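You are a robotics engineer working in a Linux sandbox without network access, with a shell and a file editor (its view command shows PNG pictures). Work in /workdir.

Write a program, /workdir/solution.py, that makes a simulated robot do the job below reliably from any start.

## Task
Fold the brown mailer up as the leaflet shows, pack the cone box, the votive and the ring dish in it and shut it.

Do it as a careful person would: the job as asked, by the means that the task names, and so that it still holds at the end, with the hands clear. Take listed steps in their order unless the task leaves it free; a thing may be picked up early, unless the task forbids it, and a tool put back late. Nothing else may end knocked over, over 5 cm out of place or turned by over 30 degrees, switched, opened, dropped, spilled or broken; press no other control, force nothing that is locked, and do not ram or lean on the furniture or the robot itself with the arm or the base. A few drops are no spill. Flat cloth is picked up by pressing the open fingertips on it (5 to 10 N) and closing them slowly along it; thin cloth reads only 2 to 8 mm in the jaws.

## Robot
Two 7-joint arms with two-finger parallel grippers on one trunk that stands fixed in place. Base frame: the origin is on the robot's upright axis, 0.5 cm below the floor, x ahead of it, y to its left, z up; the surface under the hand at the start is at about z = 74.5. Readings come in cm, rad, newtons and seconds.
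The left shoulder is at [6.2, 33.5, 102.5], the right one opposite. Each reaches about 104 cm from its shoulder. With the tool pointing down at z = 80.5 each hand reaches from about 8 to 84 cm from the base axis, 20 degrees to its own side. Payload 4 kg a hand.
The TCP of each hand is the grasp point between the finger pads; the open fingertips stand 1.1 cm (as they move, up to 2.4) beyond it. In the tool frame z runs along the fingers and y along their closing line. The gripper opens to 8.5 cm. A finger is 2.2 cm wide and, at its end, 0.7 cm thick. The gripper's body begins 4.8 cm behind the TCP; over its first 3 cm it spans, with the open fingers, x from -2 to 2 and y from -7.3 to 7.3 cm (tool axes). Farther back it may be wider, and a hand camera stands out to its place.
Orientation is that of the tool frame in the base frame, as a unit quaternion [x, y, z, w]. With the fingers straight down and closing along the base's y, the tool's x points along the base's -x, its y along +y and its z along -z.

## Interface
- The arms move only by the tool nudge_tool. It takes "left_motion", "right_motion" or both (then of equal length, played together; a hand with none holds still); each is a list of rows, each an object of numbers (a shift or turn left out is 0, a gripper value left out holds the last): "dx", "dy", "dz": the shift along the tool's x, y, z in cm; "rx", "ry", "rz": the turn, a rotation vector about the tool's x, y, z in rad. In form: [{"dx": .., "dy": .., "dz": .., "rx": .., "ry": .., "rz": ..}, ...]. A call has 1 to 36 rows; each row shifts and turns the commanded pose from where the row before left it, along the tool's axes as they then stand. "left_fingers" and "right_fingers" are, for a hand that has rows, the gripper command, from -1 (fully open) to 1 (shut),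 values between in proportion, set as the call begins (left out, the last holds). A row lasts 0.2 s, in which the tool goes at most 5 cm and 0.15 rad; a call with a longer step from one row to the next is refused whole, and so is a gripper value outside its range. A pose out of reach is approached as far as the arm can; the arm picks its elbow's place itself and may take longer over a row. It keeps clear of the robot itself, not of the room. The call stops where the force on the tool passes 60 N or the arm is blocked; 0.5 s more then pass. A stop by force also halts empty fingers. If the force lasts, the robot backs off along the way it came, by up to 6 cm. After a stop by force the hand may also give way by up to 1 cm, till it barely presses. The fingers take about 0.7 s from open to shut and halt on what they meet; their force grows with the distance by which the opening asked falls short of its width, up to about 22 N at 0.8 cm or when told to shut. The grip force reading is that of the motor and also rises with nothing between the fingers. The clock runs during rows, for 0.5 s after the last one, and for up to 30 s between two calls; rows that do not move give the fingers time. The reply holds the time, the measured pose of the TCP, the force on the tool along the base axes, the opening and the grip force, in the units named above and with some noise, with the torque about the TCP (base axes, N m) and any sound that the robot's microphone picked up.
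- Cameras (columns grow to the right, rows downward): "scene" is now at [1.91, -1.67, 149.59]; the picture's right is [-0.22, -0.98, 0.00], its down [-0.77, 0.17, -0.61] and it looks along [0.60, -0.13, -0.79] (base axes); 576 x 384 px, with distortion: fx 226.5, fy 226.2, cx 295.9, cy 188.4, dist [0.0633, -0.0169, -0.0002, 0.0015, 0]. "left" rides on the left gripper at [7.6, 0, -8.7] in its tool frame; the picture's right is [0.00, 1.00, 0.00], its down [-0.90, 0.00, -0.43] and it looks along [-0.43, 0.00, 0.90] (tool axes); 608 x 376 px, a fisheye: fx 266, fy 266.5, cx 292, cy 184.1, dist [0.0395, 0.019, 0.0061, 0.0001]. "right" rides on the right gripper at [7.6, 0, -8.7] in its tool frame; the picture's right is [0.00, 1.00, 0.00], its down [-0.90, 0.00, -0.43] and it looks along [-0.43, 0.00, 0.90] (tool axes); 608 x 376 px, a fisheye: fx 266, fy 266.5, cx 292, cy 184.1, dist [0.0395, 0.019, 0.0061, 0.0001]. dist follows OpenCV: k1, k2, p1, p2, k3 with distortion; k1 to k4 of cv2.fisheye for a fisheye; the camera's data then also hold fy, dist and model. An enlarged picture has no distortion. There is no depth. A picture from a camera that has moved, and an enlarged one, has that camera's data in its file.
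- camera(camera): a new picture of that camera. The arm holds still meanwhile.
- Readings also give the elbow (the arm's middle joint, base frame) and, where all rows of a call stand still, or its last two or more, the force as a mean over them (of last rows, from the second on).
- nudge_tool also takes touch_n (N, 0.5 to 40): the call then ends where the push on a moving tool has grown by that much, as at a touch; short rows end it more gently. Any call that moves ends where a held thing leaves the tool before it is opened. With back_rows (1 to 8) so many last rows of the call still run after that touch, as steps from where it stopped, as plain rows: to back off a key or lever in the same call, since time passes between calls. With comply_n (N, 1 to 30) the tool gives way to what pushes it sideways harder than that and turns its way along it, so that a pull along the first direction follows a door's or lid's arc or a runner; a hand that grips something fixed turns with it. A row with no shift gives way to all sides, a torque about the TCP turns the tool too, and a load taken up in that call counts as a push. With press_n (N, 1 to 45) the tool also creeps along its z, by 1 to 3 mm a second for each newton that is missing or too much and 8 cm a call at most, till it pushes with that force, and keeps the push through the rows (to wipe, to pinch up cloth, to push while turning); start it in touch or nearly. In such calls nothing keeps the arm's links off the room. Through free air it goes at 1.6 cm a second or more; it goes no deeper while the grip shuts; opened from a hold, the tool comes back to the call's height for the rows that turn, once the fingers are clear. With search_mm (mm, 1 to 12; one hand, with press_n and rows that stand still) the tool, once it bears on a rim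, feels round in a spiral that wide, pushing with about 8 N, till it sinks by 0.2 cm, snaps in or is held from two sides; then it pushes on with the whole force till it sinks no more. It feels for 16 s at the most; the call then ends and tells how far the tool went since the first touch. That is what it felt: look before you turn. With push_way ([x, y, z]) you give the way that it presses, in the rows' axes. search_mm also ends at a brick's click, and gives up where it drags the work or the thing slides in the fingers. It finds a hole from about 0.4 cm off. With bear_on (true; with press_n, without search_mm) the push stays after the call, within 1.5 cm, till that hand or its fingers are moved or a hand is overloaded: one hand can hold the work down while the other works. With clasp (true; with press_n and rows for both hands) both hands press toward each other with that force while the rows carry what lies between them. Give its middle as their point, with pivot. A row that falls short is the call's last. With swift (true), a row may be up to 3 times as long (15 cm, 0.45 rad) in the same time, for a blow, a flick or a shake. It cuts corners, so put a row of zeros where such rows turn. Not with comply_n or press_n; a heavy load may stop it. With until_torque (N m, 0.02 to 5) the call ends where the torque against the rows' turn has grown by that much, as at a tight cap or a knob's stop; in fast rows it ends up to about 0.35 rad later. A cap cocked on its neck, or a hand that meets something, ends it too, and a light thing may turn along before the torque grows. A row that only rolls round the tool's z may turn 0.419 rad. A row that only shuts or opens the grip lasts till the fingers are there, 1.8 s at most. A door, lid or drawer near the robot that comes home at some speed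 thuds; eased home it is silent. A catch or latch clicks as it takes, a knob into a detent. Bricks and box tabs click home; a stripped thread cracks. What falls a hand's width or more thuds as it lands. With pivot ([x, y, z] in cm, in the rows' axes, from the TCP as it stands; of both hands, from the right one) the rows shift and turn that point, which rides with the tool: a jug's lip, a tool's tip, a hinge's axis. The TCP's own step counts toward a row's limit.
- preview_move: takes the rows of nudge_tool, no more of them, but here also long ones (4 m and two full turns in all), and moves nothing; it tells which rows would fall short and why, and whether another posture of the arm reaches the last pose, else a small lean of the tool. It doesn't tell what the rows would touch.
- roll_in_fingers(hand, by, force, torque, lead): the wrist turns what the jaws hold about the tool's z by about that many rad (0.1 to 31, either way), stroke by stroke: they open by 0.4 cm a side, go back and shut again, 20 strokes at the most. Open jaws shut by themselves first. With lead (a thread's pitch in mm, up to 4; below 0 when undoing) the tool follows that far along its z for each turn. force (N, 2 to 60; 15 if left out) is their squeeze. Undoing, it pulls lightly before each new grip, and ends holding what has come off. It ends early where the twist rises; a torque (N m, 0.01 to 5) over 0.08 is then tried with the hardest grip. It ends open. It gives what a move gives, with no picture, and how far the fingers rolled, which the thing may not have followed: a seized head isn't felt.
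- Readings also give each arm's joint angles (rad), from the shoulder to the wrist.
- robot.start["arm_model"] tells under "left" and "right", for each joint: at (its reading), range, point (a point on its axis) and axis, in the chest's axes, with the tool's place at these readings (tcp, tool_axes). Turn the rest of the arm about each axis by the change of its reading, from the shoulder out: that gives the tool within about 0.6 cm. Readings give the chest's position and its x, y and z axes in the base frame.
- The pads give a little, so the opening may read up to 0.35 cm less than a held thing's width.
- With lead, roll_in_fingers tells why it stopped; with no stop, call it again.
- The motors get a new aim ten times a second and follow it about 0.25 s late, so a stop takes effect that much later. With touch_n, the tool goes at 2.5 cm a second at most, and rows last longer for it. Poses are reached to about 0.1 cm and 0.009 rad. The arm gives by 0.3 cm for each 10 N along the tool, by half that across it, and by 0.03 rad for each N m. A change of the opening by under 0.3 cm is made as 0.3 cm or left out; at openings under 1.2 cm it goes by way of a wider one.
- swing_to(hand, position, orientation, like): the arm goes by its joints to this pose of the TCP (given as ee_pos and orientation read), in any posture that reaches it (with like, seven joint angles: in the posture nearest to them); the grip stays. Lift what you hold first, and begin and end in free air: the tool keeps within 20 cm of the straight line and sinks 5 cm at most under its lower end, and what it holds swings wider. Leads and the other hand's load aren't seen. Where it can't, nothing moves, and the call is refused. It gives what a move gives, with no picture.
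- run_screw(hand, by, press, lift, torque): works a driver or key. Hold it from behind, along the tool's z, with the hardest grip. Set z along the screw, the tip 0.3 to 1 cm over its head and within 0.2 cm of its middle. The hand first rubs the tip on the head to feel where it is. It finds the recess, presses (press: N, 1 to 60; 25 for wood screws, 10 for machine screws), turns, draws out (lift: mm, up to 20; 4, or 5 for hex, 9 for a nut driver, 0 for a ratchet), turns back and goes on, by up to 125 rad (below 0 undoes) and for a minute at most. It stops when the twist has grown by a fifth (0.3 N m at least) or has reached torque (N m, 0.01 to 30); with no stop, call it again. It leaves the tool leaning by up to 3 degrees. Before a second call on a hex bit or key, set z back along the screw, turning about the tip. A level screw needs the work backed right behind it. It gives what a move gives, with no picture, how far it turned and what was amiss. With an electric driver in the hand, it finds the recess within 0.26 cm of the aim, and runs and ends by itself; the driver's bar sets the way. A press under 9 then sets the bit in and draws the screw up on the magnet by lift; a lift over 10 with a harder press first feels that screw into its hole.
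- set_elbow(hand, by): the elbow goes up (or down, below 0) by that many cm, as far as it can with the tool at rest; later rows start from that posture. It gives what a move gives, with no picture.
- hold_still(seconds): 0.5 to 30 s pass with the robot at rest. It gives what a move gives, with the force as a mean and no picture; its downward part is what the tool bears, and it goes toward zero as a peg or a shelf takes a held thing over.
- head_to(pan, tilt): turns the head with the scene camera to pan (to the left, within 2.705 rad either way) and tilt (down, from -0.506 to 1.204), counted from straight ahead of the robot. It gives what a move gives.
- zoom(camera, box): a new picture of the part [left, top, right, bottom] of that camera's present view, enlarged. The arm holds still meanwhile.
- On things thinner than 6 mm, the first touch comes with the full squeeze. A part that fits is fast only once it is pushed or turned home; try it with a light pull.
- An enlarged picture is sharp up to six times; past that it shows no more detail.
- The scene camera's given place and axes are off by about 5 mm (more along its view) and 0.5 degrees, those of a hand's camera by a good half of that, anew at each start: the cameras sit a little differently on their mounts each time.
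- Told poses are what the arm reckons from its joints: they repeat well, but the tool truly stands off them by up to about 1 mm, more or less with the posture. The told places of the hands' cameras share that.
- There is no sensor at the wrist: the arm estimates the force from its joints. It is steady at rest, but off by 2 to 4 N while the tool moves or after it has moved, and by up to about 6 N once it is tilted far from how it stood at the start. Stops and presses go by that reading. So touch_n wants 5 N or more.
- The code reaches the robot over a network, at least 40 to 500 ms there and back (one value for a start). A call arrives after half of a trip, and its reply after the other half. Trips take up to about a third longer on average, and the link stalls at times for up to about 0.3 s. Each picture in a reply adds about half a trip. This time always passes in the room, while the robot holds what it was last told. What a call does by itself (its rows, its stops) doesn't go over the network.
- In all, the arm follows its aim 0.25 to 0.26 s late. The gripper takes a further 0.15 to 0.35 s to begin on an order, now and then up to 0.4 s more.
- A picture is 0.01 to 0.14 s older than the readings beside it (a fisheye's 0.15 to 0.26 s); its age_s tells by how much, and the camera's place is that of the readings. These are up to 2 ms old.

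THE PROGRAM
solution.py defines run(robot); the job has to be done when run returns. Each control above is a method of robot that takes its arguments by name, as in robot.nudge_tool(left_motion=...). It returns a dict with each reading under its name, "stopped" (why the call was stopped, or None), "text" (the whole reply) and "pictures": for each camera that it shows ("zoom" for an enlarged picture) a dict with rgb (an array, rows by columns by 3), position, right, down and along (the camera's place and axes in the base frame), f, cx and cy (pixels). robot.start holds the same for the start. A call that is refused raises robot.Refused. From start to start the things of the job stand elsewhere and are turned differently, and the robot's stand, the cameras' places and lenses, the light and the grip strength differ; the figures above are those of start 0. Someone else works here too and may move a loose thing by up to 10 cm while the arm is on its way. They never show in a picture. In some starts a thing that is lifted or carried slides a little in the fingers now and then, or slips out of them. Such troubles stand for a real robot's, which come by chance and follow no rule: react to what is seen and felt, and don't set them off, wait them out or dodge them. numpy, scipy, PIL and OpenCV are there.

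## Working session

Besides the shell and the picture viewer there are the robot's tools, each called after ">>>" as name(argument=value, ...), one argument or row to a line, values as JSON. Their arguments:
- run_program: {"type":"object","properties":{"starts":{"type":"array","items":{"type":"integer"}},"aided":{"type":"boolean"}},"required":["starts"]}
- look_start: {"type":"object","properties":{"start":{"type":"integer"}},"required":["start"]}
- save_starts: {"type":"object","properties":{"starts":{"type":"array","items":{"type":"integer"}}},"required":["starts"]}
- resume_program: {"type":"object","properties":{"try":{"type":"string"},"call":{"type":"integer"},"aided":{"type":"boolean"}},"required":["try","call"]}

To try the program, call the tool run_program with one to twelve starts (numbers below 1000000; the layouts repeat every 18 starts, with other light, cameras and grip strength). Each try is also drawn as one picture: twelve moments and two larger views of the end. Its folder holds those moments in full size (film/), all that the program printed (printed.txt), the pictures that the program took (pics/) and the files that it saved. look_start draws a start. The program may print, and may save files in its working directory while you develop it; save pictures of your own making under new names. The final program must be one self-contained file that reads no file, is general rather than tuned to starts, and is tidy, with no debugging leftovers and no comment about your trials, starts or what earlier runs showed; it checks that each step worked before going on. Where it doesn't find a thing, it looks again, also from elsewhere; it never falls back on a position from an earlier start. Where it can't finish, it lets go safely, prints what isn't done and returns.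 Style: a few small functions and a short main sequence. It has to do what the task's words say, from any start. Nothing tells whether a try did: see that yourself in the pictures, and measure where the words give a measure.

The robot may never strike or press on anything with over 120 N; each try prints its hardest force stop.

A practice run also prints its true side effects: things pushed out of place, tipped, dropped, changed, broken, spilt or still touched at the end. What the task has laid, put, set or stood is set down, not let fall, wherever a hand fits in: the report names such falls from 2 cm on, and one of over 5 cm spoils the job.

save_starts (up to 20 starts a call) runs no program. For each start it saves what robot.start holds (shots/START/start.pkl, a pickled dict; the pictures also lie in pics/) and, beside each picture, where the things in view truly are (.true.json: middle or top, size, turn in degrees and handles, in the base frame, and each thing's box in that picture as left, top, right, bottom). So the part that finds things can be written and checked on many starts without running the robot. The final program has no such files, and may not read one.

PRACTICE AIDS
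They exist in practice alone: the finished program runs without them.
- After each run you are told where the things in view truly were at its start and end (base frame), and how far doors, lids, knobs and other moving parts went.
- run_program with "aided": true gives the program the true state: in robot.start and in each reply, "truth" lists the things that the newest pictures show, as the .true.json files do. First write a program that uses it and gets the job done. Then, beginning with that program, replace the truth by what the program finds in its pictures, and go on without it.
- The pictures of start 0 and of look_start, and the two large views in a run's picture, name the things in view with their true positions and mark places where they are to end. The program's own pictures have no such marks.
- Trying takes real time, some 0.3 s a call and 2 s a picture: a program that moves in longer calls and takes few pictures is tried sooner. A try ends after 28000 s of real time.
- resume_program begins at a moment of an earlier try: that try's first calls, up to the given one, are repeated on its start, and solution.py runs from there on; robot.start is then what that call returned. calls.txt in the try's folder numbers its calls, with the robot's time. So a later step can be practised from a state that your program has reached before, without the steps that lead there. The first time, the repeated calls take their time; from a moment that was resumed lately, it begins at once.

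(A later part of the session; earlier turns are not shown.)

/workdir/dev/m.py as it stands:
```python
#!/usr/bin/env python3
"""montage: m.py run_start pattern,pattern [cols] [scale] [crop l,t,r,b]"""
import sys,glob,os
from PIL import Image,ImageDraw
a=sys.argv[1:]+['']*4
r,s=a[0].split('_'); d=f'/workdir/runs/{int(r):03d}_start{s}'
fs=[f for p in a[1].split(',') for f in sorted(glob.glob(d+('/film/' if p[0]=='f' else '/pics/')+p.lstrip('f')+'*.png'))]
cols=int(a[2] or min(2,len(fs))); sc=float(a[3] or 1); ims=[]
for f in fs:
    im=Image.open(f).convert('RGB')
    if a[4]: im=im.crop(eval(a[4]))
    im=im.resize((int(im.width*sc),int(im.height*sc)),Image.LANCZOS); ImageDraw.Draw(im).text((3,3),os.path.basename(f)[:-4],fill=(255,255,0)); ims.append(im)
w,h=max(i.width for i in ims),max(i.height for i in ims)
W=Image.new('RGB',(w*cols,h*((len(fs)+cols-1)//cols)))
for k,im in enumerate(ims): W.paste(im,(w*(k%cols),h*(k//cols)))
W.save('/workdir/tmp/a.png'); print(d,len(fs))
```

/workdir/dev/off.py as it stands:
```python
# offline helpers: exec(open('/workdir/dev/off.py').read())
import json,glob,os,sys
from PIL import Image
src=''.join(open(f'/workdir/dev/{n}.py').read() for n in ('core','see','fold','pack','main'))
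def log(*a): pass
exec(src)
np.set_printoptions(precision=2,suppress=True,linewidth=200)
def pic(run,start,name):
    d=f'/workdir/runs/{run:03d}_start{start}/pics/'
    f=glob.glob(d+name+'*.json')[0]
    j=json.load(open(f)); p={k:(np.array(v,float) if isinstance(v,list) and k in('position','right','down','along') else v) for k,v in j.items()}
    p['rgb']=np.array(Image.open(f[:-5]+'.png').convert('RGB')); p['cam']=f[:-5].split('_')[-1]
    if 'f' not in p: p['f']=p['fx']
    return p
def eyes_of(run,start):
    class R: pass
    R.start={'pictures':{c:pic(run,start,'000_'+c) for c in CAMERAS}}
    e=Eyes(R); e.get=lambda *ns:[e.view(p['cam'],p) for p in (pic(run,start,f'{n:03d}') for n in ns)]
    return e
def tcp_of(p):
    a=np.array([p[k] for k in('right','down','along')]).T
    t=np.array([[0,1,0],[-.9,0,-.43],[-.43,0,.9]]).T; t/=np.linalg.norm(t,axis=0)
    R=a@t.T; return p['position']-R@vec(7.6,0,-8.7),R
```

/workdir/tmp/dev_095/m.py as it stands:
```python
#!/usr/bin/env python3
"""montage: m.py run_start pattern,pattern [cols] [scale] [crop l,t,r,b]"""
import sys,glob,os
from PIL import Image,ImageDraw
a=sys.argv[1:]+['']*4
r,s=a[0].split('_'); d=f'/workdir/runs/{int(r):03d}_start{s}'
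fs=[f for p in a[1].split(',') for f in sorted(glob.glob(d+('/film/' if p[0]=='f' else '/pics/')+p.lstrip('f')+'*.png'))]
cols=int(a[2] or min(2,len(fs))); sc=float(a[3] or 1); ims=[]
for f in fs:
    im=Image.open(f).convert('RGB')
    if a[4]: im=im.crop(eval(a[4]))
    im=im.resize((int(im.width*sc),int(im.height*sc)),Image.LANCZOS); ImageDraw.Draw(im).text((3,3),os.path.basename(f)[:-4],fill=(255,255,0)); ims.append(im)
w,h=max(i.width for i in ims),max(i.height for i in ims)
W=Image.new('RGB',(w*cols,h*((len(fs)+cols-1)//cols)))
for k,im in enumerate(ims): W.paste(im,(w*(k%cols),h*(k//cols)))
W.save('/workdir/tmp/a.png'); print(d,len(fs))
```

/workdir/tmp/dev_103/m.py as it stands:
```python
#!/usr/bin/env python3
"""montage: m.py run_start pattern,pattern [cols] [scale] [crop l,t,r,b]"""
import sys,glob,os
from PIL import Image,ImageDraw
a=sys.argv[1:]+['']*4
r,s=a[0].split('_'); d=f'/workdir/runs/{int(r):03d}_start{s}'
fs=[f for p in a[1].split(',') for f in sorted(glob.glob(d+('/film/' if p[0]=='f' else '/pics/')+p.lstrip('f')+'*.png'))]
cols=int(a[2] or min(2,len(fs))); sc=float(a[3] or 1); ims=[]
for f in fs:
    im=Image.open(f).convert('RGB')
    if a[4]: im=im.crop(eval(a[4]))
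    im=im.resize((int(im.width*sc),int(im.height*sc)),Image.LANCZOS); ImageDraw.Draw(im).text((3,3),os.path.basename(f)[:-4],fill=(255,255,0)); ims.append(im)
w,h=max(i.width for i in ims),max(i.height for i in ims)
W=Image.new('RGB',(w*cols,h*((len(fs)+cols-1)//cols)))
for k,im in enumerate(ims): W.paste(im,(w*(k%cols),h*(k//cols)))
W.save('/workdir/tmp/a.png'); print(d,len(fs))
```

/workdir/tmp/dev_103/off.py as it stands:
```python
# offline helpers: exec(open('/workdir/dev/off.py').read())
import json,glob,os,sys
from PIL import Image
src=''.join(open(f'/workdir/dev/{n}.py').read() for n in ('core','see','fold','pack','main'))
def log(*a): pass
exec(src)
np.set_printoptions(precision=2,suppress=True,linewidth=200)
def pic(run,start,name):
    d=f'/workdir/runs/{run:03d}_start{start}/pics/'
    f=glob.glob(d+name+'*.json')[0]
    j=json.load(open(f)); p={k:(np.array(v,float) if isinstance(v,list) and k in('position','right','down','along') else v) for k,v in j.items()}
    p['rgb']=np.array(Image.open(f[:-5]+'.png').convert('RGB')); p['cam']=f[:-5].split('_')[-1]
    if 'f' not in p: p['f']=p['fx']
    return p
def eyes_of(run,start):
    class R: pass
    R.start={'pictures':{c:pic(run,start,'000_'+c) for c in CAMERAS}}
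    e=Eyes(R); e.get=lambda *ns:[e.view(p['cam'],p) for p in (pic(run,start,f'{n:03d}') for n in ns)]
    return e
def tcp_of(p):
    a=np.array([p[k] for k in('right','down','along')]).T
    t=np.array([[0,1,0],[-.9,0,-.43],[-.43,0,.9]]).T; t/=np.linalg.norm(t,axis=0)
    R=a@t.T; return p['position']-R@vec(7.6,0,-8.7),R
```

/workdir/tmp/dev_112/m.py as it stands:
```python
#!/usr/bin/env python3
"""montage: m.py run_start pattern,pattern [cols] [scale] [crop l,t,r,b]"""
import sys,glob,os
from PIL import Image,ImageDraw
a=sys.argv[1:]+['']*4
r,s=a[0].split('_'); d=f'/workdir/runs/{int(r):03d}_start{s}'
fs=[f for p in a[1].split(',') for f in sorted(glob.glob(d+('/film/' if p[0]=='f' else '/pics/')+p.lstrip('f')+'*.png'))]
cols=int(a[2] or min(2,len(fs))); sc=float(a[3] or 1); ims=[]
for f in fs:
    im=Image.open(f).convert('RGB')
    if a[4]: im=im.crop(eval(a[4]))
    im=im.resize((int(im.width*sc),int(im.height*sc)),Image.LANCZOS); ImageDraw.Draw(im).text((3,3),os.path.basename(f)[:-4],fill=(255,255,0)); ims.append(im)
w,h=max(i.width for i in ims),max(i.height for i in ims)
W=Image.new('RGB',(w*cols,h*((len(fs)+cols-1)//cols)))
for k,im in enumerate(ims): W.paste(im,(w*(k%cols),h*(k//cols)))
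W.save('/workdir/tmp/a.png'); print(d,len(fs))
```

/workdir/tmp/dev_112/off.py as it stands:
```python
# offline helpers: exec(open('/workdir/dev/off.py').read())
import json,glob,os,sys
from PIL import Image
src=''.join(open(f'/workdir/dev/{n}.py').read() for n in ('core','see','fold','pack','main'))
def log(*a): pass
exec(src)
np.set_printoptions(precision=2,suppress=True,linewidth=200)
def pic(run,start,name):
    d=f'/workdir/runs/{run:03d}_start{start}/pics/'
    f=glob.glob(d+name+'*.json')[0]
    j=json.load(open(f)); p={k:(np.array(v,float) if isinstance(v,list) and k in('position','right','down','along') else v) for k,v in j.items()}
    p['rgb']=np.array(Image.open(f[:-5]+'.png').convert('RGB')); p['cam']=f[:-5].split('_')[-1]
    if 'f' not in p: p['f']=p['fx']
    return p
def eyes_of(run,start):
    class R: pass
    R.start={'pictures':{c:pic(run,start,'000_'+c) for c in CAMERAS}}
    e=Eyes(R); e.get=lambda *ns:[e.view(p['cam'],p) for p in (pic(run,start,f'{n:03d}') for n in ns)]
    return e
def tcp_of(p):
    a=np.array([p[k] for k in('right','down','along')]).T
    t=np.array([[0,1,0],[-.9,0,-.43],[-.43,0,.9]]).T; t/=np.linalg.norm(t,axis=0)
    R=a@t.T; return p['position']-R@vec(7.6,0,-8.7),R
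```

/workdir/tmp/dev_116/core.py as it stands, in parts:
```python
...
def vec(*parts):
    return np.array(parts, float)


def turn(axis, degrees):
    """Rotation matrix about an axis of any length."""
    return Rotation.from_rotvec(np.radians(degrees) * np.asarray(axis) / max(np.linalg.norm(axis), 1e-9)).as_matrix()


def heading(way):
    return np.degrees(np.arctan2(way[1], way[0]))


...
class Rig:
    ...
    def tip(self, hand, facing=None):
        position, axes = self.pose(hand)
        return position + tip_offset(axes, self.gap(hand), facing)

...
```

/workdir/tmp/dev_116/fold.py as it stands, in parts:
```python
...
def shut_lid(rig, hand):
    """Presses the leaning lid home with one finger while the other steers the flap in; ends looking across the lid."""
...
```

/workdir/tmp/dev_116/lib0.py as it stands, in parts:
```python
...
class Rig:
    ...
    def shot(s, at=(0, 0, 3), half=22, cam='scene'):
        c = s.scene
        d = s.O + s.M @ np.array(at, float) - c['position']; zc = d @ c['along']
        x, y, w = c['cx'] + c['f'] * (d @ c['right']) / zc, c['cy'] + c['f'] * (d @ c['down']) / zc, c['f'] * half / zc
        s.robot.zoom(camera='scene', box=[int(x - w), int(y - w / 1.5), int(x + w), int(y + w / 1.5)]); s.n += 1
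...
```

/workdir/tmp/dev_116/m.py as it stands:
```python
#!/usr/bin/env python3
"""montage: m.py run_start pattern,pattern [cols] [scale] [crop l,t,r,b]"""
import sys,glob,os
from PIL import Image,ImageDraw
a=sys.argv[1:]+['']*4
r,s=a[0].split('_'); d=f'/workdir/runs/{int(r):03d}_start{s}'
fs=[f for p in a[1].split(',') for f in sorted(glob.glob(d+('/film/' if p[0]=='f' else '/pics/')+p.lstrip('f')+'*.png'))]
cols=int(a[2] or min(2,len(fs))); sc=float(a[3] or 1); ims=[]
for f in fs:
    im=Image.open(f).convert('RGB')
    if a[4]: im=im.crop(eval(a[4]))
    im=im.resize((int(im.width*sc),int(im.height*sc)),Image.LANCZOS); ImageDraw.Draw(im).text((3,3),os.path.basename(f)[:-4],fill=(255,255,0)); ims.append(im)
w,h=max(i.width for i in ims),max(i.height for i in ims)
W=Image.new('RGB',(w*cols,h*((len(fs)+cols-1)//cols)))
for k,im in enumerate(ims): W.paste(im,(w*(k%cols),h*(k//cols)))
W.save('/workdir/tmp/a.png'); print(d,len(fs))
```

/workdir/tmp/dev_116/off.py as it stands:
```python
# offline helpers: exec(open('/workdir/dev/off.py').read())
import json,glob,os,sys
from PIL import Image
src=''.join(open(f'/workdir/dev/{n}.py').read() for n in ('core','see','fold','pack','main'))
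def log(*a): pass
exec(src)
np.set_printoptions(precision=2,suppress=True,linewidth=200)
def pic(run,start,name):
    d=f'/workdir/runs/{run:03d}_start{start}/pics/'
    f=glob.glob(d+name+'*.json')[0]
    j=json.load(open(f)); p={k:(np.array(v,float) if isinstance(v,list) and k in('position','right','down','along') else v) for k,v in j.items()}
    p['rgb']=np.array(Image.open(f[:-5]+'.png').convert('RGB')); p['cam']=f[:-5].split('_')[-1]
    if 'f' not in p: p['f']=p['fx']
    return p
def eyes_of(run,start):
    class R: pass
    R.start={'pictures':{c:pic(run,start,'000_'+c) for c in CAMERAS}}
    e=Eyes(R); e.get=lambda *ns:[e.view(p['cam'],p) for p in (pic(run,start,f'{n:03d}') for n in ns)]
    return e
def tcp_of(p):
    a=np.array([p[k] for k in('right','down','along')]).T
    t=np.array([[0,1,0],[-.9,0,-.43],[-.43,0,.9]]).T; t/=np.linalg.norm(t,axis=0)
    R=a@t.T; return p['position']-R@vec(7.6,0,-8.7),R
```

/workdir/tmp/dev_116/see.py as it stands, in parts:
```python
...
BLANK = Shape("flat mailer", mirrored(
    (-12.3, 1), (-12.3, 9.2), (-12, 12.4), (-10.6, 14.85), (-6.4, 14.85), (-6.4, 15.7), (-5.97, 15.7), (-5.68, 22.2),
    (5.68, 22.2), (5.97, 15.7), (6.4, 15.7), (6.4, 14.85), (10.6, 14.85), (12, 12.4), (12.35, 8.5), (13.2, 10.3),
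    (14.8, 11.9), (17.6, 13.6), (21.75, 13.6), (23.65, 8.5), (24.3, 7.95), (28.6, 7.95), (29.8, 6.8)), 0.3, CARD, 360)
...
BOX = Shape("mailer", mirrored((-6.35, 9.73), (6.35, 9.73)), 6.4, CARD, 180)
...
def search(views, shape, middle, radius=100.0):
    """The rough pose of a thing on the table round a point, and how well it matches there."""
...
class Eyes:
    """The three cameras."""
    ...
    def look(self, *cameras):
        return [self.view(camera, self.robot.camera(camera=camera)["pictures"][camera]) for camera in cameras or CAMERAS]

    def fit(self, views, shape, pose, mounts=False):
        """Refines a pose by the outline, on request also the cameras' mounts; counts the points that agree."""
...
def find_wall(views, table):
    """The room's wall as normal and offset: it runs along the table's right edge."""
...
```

View /workdir/runs/116_start338/film.png

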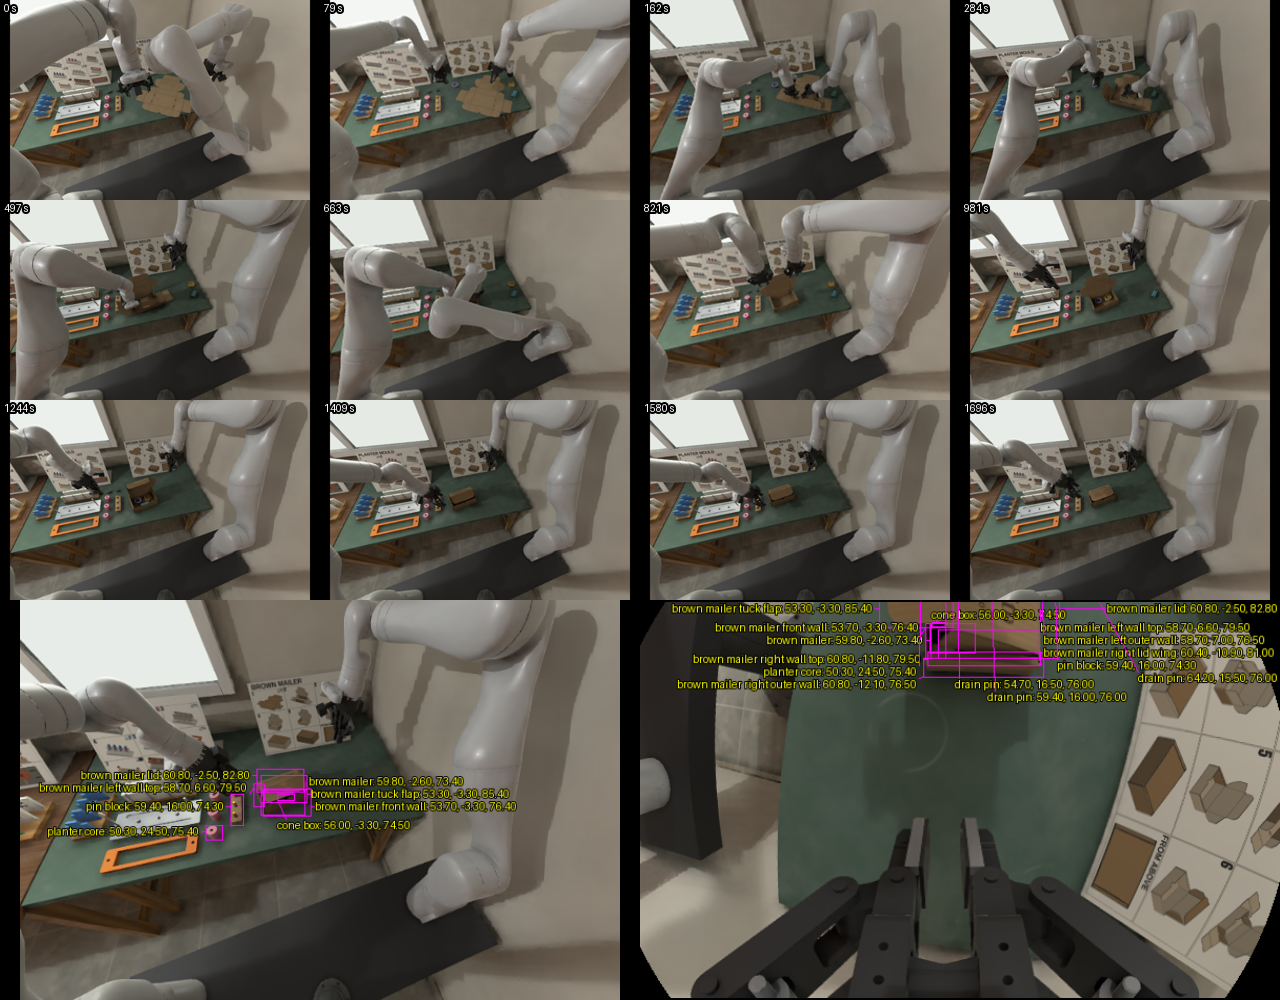

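```bash
cd /workdir && python3 dev/m.py 116_338 639_left,640_right,682_left,683_right,718_left,754_left 3 0.75; dev/b t16 1; grep -h -A32 "tip_lid W" runs/103_start313/log.txt | cut -c1-140; for f in runs/10[13]_*/log.txt; do awk '/fold_flap|fold_wing|tip_lid/{for(i=1;i<=NF;i++) if($i ~ /^tf=/) t=t" "substr($2,1,6)$i} END{print t}' $f | sed 's/fold_ftf=//g;s/fold_wtf=/w/g;s/tip_litf=/t/g'; done
```

```text
/workdir/runs/116_start338 6
558 tip_lid W l[-3.6,0.0,12.1]w1.68/1 F[-3,-0,5] r[0.0,-22.0,23.6]w0.00/25 F[-1,-1,2] tf=90
559 tip_lid G l[-3.5,0.3,13.4]w8.53/0 F[-2,-1,-0] l=37 tf=85
560 shut_lid  l[-3.5,0.3,22.9]w8.53/0 F[-1,1,-1] bw=91 l=32
561 shut_lid G l[-3.5,0.3,22.7]w8.05/0 F[-1,1,-0]
   room 7.8 1 [ 0.57  0.8  -0.2   0.91  0.14  1.45 -2.41] 
562 shut_lid S l[0.6,0.0,22.6]w8.05/0 F[-2,1,0]
563 shut_lid  l[0.4,-0.1,18.5]w8.05/0 F[-1,-2,-2]
564 shut_lid  l[-1.7,0.0,10.8]w8.05/1 F[-1,3,-0] l=45 tf=91 M=0.0,0.0,0.2y-1t0
565 shut_lid  l[-1.3,0.0,10.8]w8.05/0 F[-1,1,-1] l=44 tf=96
566 shut_lid G l[-1.3,0.0,10.4]w6.67/2 F[0,2,2] l=46 tf=110 M=-0.2,0.0,0.2y0t0
567 shut_lid  l[-1.1,-0.1,9.6]w6.65/1 F[-1,0,-0] l=48 tf=114 M=0.2,0.0,0.2y0t0 ring=2.9,-4.1,1.3t0
568 shut_lid G l[-1.0,0.0,9.6]w5.75/3 F[0,2,1] l=49 tf=123 M=0.0,0.0,0.2y0t0
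569 shut_lid  l[-1.5,-0.1,8.4]w5.75/3 F[1,-0,0] l=59
570 shut_lid G l[-1.5,-0.1,8.4]w5.75/2 F[1,-1,1]
571 shut_lid  l[-1.8,-0.1,7.8]w5.80/4 F[0,-1,4] l=66 tf=122
572 shut_lid G l[-1.8,-0.1,7.8]w5.80/3 F[0,-2,4]
573 shut_lid  l[-2.3,-0.2,7.3]w5.75/6 F[-0,-1,4] l=74 tf=116
574 shut_lid G l[-2.4,-0.1,7.4]w6.65/1 F[-1,1,0] l=73 tf=102 M=0.2,0.0,0.2y0t0
575 shut_lid  l[-2.7,-0.1,7.1]w6.65/1 F[-0,0,2] l=78 tf=99 M=0.0,0.0,0.2y0t0
576 shut_lid G l[-2.9,-0.1,7.3]w7.45/0 F[0,0,0] l=77 tf=100 M=-0.2,0.0,0.2y0t0
577 shut_lid  l[-3.4,-0.1,7.2]w7.53/1 F[2,1,2] l=82 tf=97 M=-0.5,0.0,0.2y0t0 ring=2.4,-4.2,1.3t0 cone=-3.6,0.0,1.4t0
578 shut_lid G l[-3.5,0.0,7.3]w8.53/0 F[-0,0,2] l=80 tf=98 M=-0.2,0.0,0.2y0t0
579 press  l[-3.4,-0.1,7.2]w8.55/1 F[-2,-1,3] l=81
580 press  l[-3.5,-0.1,6.9]w8.55/2 F[-1,1,3] l=85 tf=95
581 press  l[-3.3,-0.1,6.7]w8.60/2 F[0,-0,6] fw=89 l=85.1 tf=94
582 press  l[-3.4,-0.1,6.4]w8.60/2 F[-0,3,4] l=89.3 tf=90
583 press  l[-3.3,-0.1,6.2]w8.60/3 F[-1,2,7] l=91.0 tf=89
584 press  l[-3.2,-0.1,6.1]w8.65/3 F[1,1,9]
585 press  l[-3.1,-0.1,6.1]w8.65/3 F[1,1,13]
586 press  l[-2.9,-0.1,6.0]w8.60/2 F[1,3,15]
587 press  l[-2.8,-0.1,5.9]w8.60/0 F[2,3,19]
588 press  l[-2.7,-0.1,5.8]w8.55/0 F[3,3,21]
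589 press  l[-2.6,-0.1,5.8]w8.55/0 F[3,3,23]
 109 65 64 65 143 84 t94 t93 t84
 110 65 64 142 84 t94 t84
 110 66 65 143 84 t96 t95 t84
 110 66 65 66 144 85 t94 t85
 109 110 65 64 142 84 t92 t84
 110 65 64 65 144 85 t96 t84
 111 66 64 66 143 84 t95 t84
 110 111 67 65 66 144 85 t92 t85
 110 66 64 145 85 t93 t92 t85
 110 65 64 65 143 84 t95 t94 t84
 110 66 65 144 85 t92 t91 t85
 110 65 64 67 144 85 t94 t84
 109 110 65 64 65 143 84 t94 t93 t84
 110 65 64 66 143 85 t93 t92 t84
 111 66 65 66 144 85 t91 t85
 109 110 64 143 84 t92 t84
 112 67 65 67 145 144 85 t91 t90 t85
 110 66 64 66 144 85 t96 t95 t85
 111 66 65 67 143 84 t96 t95 t84
 110 66 64 65 144 84 t92 t84
 110 66 64 65 143 85 t92 t91 t84
```

View /workdir/tmp/a.png

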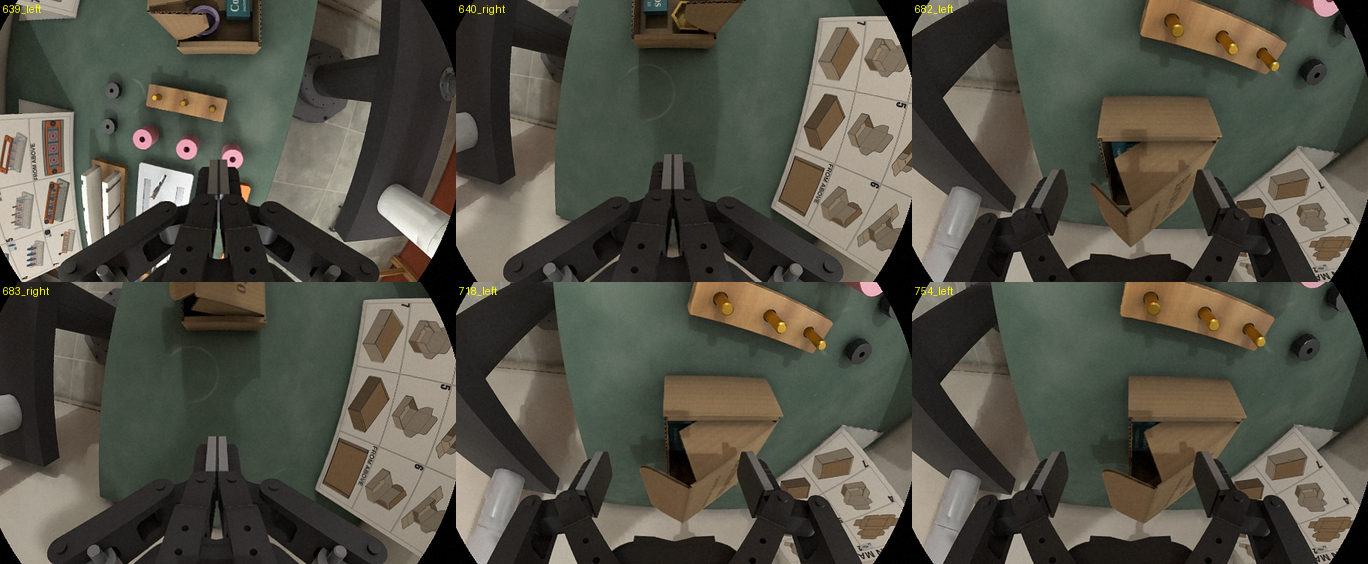

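```bash
cd /workdir && cat > dev/consts.py <<'E'
# consts.py run start z n1 n2 n3 -> constants for a resume trial
exec(open('/workdir/dev/off.py').read())
run,start=map(int,sys.argv[1:3]); z=float(sys.argv[3]); e=eyes_of(run,start); o=vec(53,-5,z)
names=sorted(int(f[:3]) for f in os.listdir(f'/workdir/runs/{run:03d}_start{start}/pics') if f.endswith('.png'))[3:8]
v0=e.get(*names); p,s=search(v0[-3:],BLANK,o); e.fit(v0,BLANK,p,mounts=True)
print('TABLES=',{k:[round(float(x),4) for x in v] for k,v in e.tables.items()})
print('MOUNTS=',e.mounts.round(4).tolist())
w=find_wall(e.first+v0,z); print('WALL=vec(*%s),%f'%(w[0].tolist(),w[1]))
v=e.get(*map(int,sys.argv[4:])); p,c=e.fit(v,BOX,(vec(53,-4,z),turn(Z,5))); p,c=e.fit(v,BOX,p)
print('FRAME=vec(*%s),turn(Z,%f) # %d'%(p[0].tolist(),heading(p[1][:,0]),c))
E
python3 dev/consts.py 116 338 73.4 639 640 641 | tee tmp/c338.txt
cat > dev/t20.py <<'E'

def trial(g):
    s = g.robot
    eyes = Eyes.__new__(Eyes); eyes.robot, eyes.mounts = g.robot, np.zeros((3, 6))
    eyes.tables = TABLES; eyes.mounts[:] = MOUNTS
    g.origin, g.axes = FRAME; g.travel = 21.5; g.wall = WALL
    log('tips', g.tip('left'), g.tip('right'))
    shut_lid(g, 'left'); eyes.look(); shot(g)
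    log('END', *[f'{a}={b}' for a, b in g.robot.shown.items()])
E
cat tmp/c338.txt >> dev/t20.py; dev/b t20 595
```

```text
TABLES= {'left': [-0.1488, -0.1391], 'right': [-0.1384, -0.1546], 'scene': [-0.174, -0.1365]}
MOUNTS= [[-0.0805, 0.3488, -1.0735, 0.0014, 0.0021, 0.0032], [0.1573, 0.3578, -0.2844, -0.0021, 0.0057, -0.0054], [-0.2889, -0.0544, 0.0718, 0.0014, -0.0064, 0.0009]]
WALL=vec(*[0.10452846326765347, 0.9945218953682732, 0.0]),-48.847585
FRAME=vec(*[52.93478857237306, -3.257665140618695, 73.4]),turn(Z,7.235211) # 50
```

>>> resume_program(
  try="116_start338",
  call=595,
  aided=true,
)

```text
start 338: the program ran to its end; ended at 1409 s after 38 calls; force stops 0; side effects: none; picture: runs/117_start338/film.png
truly, at the start (base frame, cm): brown mailer middle [51.0, -18.6, 73.4], turned -125.0 degrees; cone box middle [48.5, -44.4, 74.2], turned -47.0 degrees; brown mailer inside top [51.3, -18.8, 73.5], turned -125.0 degrees; votive middle [74.3, -0.1, 74.3], turned 149.0 degrees; ring dish middle [58.8, -47.3, 74.1], turned 133.0 degrees; brown mailer right inner wall middle [39.8, -34.4, 73.4], turned to 0.0 degrees (shut 90.0, open 0.0); brown mailer right wall top middle [41.7, -31.7, 73.4], turned to 0.0 degrees (shut 90.0, open 0.0); brown mailer right outer wall middle [43.6, -28.9, 73.4], turned to 0.0 degrees (shut 90.0, open 0.0); brown mailer right back ear middle [51.4, -33.6, 73.4], turned to 0.0 degrees (shut 90.0, open 0.0); brown mailer right front ear middle [36.6, -23.1, 73.4], turned to -0.0 degrees (shut 90.0, open 0.0); brown mailer front wall middle [43.5, -13.3, 73.4], turned to 0.0 degrees (shut 90.0, open 0.0); brown mailer right lid wing middle [59.7, -38.0, 73.4], turned to 0.0 degrees (shut 90.0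, open 0.0); brown mailer left front ear middle [50.6, -3.6, 73.4], turned to -0.0 degrees (shut 90.0, open 0.0); brown mailer back wall middle [58.5, -23.9, 73.4], turned to -0.0 degrees (shut 90.0, open 0.0); drain pin middle [54.7, 16.5, 76.0], turned -96.0 degrees; brown mailer left outer wall middle [58.3, -8.3, 73.4], turned to 0.0 degrees (shut 90.0, open 0.0)
truly, at the end (base frame, cm): brown mailer middle [54.7, -2.9, 73.4], turned -82.0 degrees; cone box middle [51.4, -3.6, 74.5], turned -81.0 degrees; brown mailer left lid wing middle [53.2, 5.3, 81.1], turned to 92.0 degrees (shut 90.0, open 0.0); brown mailer left wall top middle [53.4, 6.2, 79.5], turned to 93.0 degrees (shut 90.0, open 0.0); brown mailer left front ear middle [50.0, 5.7, 76.3], turned to 89.6 degrees (shut 90.0, open 0.0); brown mailer left outer wall middle [53.3, 6.6, 76.5], turned to 89.6 degrees (shut 90.0, open 0.0); brown mailer left inner wall middle [53.4, 5.9, 76.5], turned to 86.3 degrees (shut 90.0, open 0.0); brown mailer tuck flap middle [48.4, -3.9, 85.0], turned to 59.7 degrees (shut 90.0, open 0.0); drain pin middle [54.7, 16.5, 76.0], turned -96.0 degrees; brown mailer lid middle [55.7, -2.8, 82.9], turned to 54.7 degrees (shut 90.0, open 0.0); brown mailer front wall middle [48.7, -3.8, 76.4], turned to 90.9 degrees (shut 90.0, open 0.0); drain pin middle [59.4, 16.0, 76.0], turned -96.0 degrees; pin block middle [59.4, 16.0, 74.3], turned -96.0 degrees; planter core middle [50.3, 24.5, 75.4], turned 84.0 degrees; brown mailer back wall middle [60.7, -2.1, 76.5], turned to 91.2 degrees (shut 90.0, open 0.0); drain pin middle [64.2, 15.5, 76.0], turned -96.0 degrees
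truly, parts that move: brown mailer right inner wall turns from 90 (shut) to 0 (open) degrees: 0 at the start, 0 to 122.9 on the way, 93.6 at the end; brown mailer right wall top turns from 90 (shut) to 0 (open) degrees: 0 at the start, 0 to 90.7 on the way, 85.7 at the end; brown mailer right outer wall turns from 90 (shut) to 0 (open) degrees: 0 at the start, 0 to 90.5 on the way, 89.6 at the end; brown mailer right back ear turns from 90 (shut) to 0 (open) degrees: 0 at the start, 0 to 156.3 on the way, 89.5 at the end; brown mailer right front ear turns from 90 (shut) to 0 (open) degrees: -0 at the start, -0.2 to 152.7 on the way, 89.6 at the end; brown mailer front wall turns from 90 (shut) to 0 (open) degrees: 0 at the start, 0 to 134.1 on the way, 90.9 at the end; brown mailer right lid wing turns from 90 (shut) to 0 (open) degrees: 0 at the start, -0.3 to 157.4 on the way, 92.4 at the end; brown mailer left front ear turns from 90 (shut) to 0 (open) degrees: -0 at the start, -0.2 to 147.9 on the way, 89.6 at the end
```

```bash
cd /workdir && cut -c1-150 runs/117_start338/log.txt
```

```text
tips [ 0.59  0.24 13.09] [  2.82 -22.26  23.27]
596 shut_lid  l[0.6,0.3,22.8]w8.50/0 F[2,-0,1] fw=90 lfe=90 liw=86 llw=92 lwt=93 l=33 rfe=90 riw=94 rlw=92 rwt=86 tf=84 M=4.5,0.0,0.0y0t0
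597 shut_lid G l[0.6,0.2,22.6]w8.05/0 F[2,1,2]
   room 8.1 1 [ 0.56  0.76 -0.2   0.98  0.14  1.42 -2.43] 
598 shut_lid S l[0.5,0.0,22.6]w8.05/0 F[2,2,-1]
599 shut_lid  l[0.5,0.0,18.5]w8.05/0 F[1,-2,0]
600 shut_lid  l[-1.7,0.1,10.8]w8.05/1 F[2,1,2] l=60 tf=83 M=3.5,0.0,0.0y1t0 voti=5.2,4.2,1.2t0 ring=5.5,-4.3,1.0t0 cone=-0.1,-0.1,1.1t0
601 shut_lid  l[-1.1,0.1,10.9]w8.05/1 F[2,1,2] l=57
602 shut_lid G l[-1.2,0.1,10.6]w6.89/1 F[1,2,3] l=59 M=3.0,0.0,0.0y0t0 ring=5.0,-4.3,1.0t0
603 shut_lid  l[-1.0,0.0,9.9]w6.89/1 F[1,0,1] l=57 M=2.8,0.0,0.0y0t0 voti=4.6,4.3,1.2t0 cone=-0.6,-0.1,1.1t0
604 shut_lid G l[-1.0,0.0,9.6]w5.81/1 F[1,0,1] bw=91 l=60 tf=85 M=2.5,0.0,0.0y1t0
605 shut_lid  l[-1.5,0.0,8.3]w5.81/0 F[0,0,4] l=67 tf=86 ring=4.5,-4.3,1.0t0
606 shut_lid G l[-1.5,0.0,8.3]w5.81/1 F[0,0,3]
607 shut_lid  l[-1.8,0.0,7.5]w5.81/1 F[-0,-0,1] l=74 tf=83 M=2.2,0.0,0.0y1t0 voti=4.1,4.3,1.2t0
608 shut_lid G l[-1.8,0.0,7.5]w5.81/1 F[-1,-1,1] l=73
609 shut_lid  l[-2.2,0.0,7.1]w5.81/1 F[1,1,2] l=78 tf=82 M=2.0,0.0,0.0y1t0 cone=-1.3,-0.2,1.1t0
610 shut_lid G l[-2.3,0.0,7.3]w6.61/1 F[2,1,2] l=75
611 shut_lid  l[-2.7,0.0,7.1]w6.65/1 F[1,-1,3] l=80 tf=79
612 shut_lid G l[-2.9,0.0,7.3]w7.46/0 F[1,1,1] l=78 tf=78
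613 shut_lid  l[-3.3,0.0,7.1]w7.49/3 F[2,0,4] l=83 tf=72 M=1.8,0.2,0.0y1t0 ring=3.9,-4.4,1.0t0
614 shut_lid G l[-3.3,0.0,7.5]w8.50/0 F[0,1,1] l=78
615 press  l[-3.4,0.1,7.0]w8.50/0 F[2,0,4] l=83
616 press  l[-3.4,0.0,6.9]w8.50/0 F[1,1,6] tf=71
617 press  l[-3.3,0.0,6.7]w8.57/1 F[2,1,8] fw=91 l=84 tf=67
618 press  l[-3.2,0.0,6.6]w8.61/2 F[2,-0,8] l=85 tf=65
619 press  l[-3.1,0.0,6.5]w8.64/3 F[4,1,10] l=85.4 tf=63
620 press  l[-2.9,0.0,6.3]w8.64/4 F[3,2,13] l=85.7 tf=60
621 press  l[-2.9,0.0,6.3]w8.64/2 F[3,2,16] l=86.0 tf=58
622 press  l[-2.7,0.0,6.2]w8.61/0 F[4,2,19] l=86.2 tf=54
623 press  l[-2.6,0.0,6.1]w8.61/0 F[4,3,22] l=86.4 tf=52
624 press  l[-2.5,-0.1,6.0]w8.57/0 F[4,4,23] l=86.6 tf=50
625 press  l[-2.3,-0.1,5.9]w8.50/0 F[5,4,27] l=86.7 tf=47
626 shut_lid W l[-2.4,-0.1,5.8]w8.50/0 F[5,3,26] r[2.7,-22.2,23.3]w0.00/32 F[-0,-1,0] l=87.2 tf=37
627 shut_lid  l[-3.4,0.1,7.2]w8.50/0 F[2,2,1] l=81 tf=60
628 shut_lid  l[-3.5,13.0,13.0]w8.50/0 F[-1,-0,0] lbe=90 low=90 l=55
END fw=91 lfe=90 liw=86 llw=92 lwt=93 l=55 rfe=90 riw=94 rlw=92 rwt=86 tf=60 M=1.8,0.2,0.0y1t0 voti=4.1,4.3,1.2t0 ring=3.9,-4.4,1.0t0 cone=-1.3,-0.2,1
```

```bash
cd /workdir && sed -i 's/p,c=e.fit(v,BOX,(vec(53,-4,z),turn(Z,5))); p,c=e.fit(v,BOX,p)/p=e.best_fit(v,BOX,[(vec(x,y,z),turn(Z,5)) for x in range(49,62,2) for y in (-6,-4,-2)]); p,c=e.fit(v,BOX,p)/' dev/consts.py && python3 dev/consts.py 116 338 73.4 557 558 559 | tail -1;  python3 dev/consts.py 116 338 73.4 608 609 610 | tail -1; python3 dev/consts.py 116 338 73.4 639 640 641 | tee tmp/c338.txt | tail -1; sed -i '/^TABLES=/,$d' dev/t20.py; cat tmp/c338.txt >> dev/t20.py; dev/b t20 595; cp tmp/final_116.py tmp/fallback_solution.py
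```

```text
FRAME=vec(*[54.184702880066006, -3.384696099759591, 73.4]),turn(Z,6.527507) # 112
FRAME=vec(*[55.457939277266114, -3.1503100106562574, 73.4]),turn(Z,6.318073) # 100
FRAME=vec(*[56.78055041641177, -2.804581400167548, 73.4]),turn(Z,6.097695) # 105
```

>>> resume_program(
  try="116_start338",
  call=595,
  aided=true,
)

```text
start 338: the program ran to its end; ended at 1407 s after 37 calls; force stops 0; side effects: none; picture: runs/118_start338/film.png
truly, at the start (base frame, cm): brown mailer middle [51.0, -18.6, 73.4], turned -125.0 degrees; cone box middle [48.5, -44.4, 74.2], turned -47.0 degrees; brown mailer inside top [51.3, -18.8, 73.5], turned -125.0 degrees; votive middle [74.3, -0.1, 74.3], turned 149.0 degrees; ring dish middle [58.8, -47.3, 74.1], turned 133.0 degrees; brown mailer right inner wall middle [39.8, -34.4, 73.4], turned to 0.0 degrees (shut 90.0, open 0.0); brown mailer right wall top middle [41.7, -31.7, 73.4], turned to 0.0 degrees (shut 90.0, open 0.0); brown mailer right outer wall middle [43.6, -28.9, 73.4], turned to 0.0 degrees (shut 90.0, open 0.0); brown mailer right back ear middle [51.4, -33.6, 73.4], turned to 0.0 degrees (shut 90.0, open 0.0); brown mailer right front ear middle [36.6, -23.1, 73.4], turned to -0.0 degrees (shut 90.0, open 0.0); brown mailer front wall middle [43.5, -13.3, 73.4], turned to 0.0 degrees (shut 90.0, open 0.0); brown mailer right lid wing middle [59.7, -38.0, 73.4], turned to 0.0 degrees (shut 90.0, open 0.0); brown mailer left front ear middle [50.6, -3.6, 73.4], turned to -0.0 degrees (shut 90.0, open 0.0); brown mailer back wall middle [58.5, -23.9, 73.4], turned to -0.0 degrees (shut 90.0, open 0.0); drain pin middle [54.7, 16.5, 76.0], turned -96.0 degrees; brown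 mailer left outer wall middle [58.3, -8.3, 73.4], turned to 0.0 degrees (shut 90.0, open 0.0)
truly, at the end (base frame, cm): brown mailer middle [56.6, -2.8, 73.4], turned -82.0 degrees; brown mailer left wall top middle [55.3, 6.4, 79.5], turned to 93.0 degrees (shut 90.0, open 0.0); brown mailer left lid wing middle [55.0, 5.4, 78.5], turned to 92.0 degrees (shut 90.0, open 0.0); brown mailer left front ear middle [52.0, 5.9, 76.3], turned to 89.5 degrees (shut 90.0, open 0.0); brown mailer left outer wall middle [55.3, 6.7, 76.5], turned to 89.6 degrees (shut 90.0, open 0.0); brown mailer left inner wall middle [55.4, 6.0, 76.5], turned to 86.3 degrees (shut 90.0, open 0.0); drain pin middle [54.7, 16.5, 76.0], turned -96.0 degrees; drain pin middle [59.4, 16.0, 76.0], turned -96.0 degrees; brown mailer lid middle [56.7, -2.8, 80.7], turned to 77.3 degrees (shut 90.0, open 0.0); brown mailer tuck flap middle [50.8, -3.6, 79.2], turned to 99.8 degrees (shut 90.0, open 0.0); pin block middle [59.4, 16.0, 74.3], turned -96.0 degrees; brown mailer front wall middle [50.5, -3.6, 76.4], turned to 89.8 degrees (shut 90.0, open 0.0); drain pin middle [64.2, 15.5, 76.0], turned -96.0 degrees; planter core middle [50.3, 24.5, 75.4], turned 84.0 degrees; planter core middle [58.2, 23.7, 75.4], turned 84.0 degrees; brown mailer back wall middle [62.6, -2.0, 76.5], turned to 91.3 degrees (shut 90.0, open 0.0)
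truly, parts that move: brown mailer right inner wall turns from 90 (shut) to 0 (open) degrees: 0 at the start, 0 to 93.6 on the way, 93.6 at the end; brown mailer right wall top turns from 90 (shut) to 0 (open) degrees: 0 at the start, 0 to 85.7 on the way, 85.7 at the end; brown mailer right outer wall turns from 90 (shut) to 0 (open) degrees: 0 at the start, 0 to 89.6 on the way, 89.6 at the end; brown mailer right back ear turns from 90 (shut) to 0 (open) degrees: 0 at the start, 0 to 0 on the way, 0 at the end; brown mailer right front ear turns from 90 (shut) to 0 (open) degrees: -0 at the start, -0 to -0 on the way, -0 at the end; brown mailer front wall turns from 90 (shut) to 0 (open) degrees: 0 at the start, 0 to 89.8 on the way, 89.8 at the end; brown mailer right lid wing turns from 90 (shut) to 0 (open) degrees: 0 at the start, 0 to 92.5 on the way, 92.4 at the end; brown mailer left front ear turns from 90 (shut) to 0 (open) degrees: -0 at the start, -0 to 89.5 on the way, 89.5 at the end
```

```bash
cd /workdir && d=$(ls -d runs/*_start338 | tail -1); echo $d; cut -c1-150 $d/log.txt
```

```text
runs/118_start338
tips [-3.29  0.21 13.09] [ -0.61 -22.24  23.27]
596 shut_lid  l[-3.3,0.2,22.8]w8.50/0 F[2,-0,1] bw=91 fw=90 liw=86 llw=92 low=90 lwt=93 l=33 riw=94 rlw=92 row=90 rwt=86 tf=84 M=0.8,0.2,0.0y1t0
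597 shut_lid G l[-3.3,0.2,22.6]w8.05/0 F[2,1,2]
   room 3.7 1 [ 0.53  0.85 -0.21  0.81  0.15  1.5  -2.36] 
598 shut_lid S l[0.5,0.0,22.6]w8.05/0 F[-0,-0,0]
599 shut_lid  l[0.5,0.1,18.5]w8.05/0 F[1,1,0]
600 shut_lid  l[-1.7,0.1,10.7]w8.05/1 F[2,2,2] l=46 tf=86 M=0.2,0.2,0.0y1t0
601 shut_lid  l[-1.3,0.1,10.8]w8.05/0 F[0,1,2] l=43 tf=93
602 shut_lid G l[-1.3,0.1,10.5]w6.89/1 F[1,1,3] l=45 tf=102 M=0.2,0.0,0.0y1t0
603 shut_lid  l[-1.1,0.1,9.7]w6.89/1 F[2,1,4] l=46 tf=110 M=0.5,0.2,0.0y1t0
604 shut_lid G l[-1.1,0.0,9.5]w5.71/2 F[2,1,2] l=50 tf=121 M=0.2,0.0,0.0y1t0
   ! stopped in row 1 (left hand): the held thing left the tool; the commanded pose is now the measured one
605 shut_lid  l[-1.5,0.0,8.4]w5.71/2 F[2,1,3] l=58
606 shut_lid G l[-1.5,0.0,8.4]w5.71/2 F[2,1,4]
607 shut_lid  l[-1.8,0.0,7.8]w5.71/3 F[-1,1,5] l=65 tf=119
608 shut_lid G l[-1.8,0.0,7.8]w5.71/3 F[-1,1,5]
609 shut_lid  l[-2.2,0.0,7.4]w5.71/4 F[2,2,5] l=71 tf=117 M=0.0,0.0,0.0y1t0
610 shut_lid G l[-2.4,0.0,7.4]w6.68/2 F[-1,-1,3] l=70 tf=103
611 shut_lid  l[-2.6,0.1,7.3]w6.68/1 F[1,-0,3] l=74 tf=101
612 shut_lid G l[-2.9,0.1,7.3]w7.49/0 F[1,1,0] l=73 tf=102
613 shut_lid  l[-3.3,0.0,7.3]w7.53/2 F[2,1,2] l=78 tf=99 M=-0.2,0.0,0.0y2t0
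614 shut_lid G l[-3.6,0.1,7.3]w8.50/0 F[2,-1,0] tf=100
615 press  l[-3.4,0.0,7.2]w8.57/1 F[1,-0,2]
616 press  l[-3.5,0.0,7.0]w8.57/1 F[1,-1,3] l=80 tf=98
617 press  l[-3.4,0.0,6.8]w8.61/3 F[2,0,4] l=81 tf=97
618 press  l[-3.2,0.0,6.8]w8.64/4 F[3,0,6]
619 press  l[-3.1,0.0,6.7]w8.64/4 F[4,2,10] l=82
620 press  l[-2.9,0.0,6.6]w8.64/2 F[4,3,13]
621 press  l[-2.8,0.0,6.5]w8.61/1 F[3,2,17]
622 press  l[-2.7,0.0,6.4]w8.57/0 F[4,4,19]
623 press  l[-2.5,0.0,6.3]w8.50/0 F[5,3,20]
624 press  l[-2.4,0.0,6.2]w8.50/0 F[4,3,24]
625 shut_lid W l[-2.4,0.0,6.2]w8.50/0 F[4,3,24] r[-0.7,-22.2,23.3]w0.00/32 F[-1,-1,0]
626 shut_lid  l[-3.5,0.1,7.3]w8.50/0 F[0,-0,-0] l=77 tf=100
627 shut_lid  l[-3.6,12.9,13.1]w8.50/0 F[1,1,-0]
END bw=91 fw=90 liw=86 llw=92 low=90 lwt=93 l=77 riw=94 rlw=92 row=90 rwt=86 tf=100 M=-0.2,0.0,0.0y2t0
```

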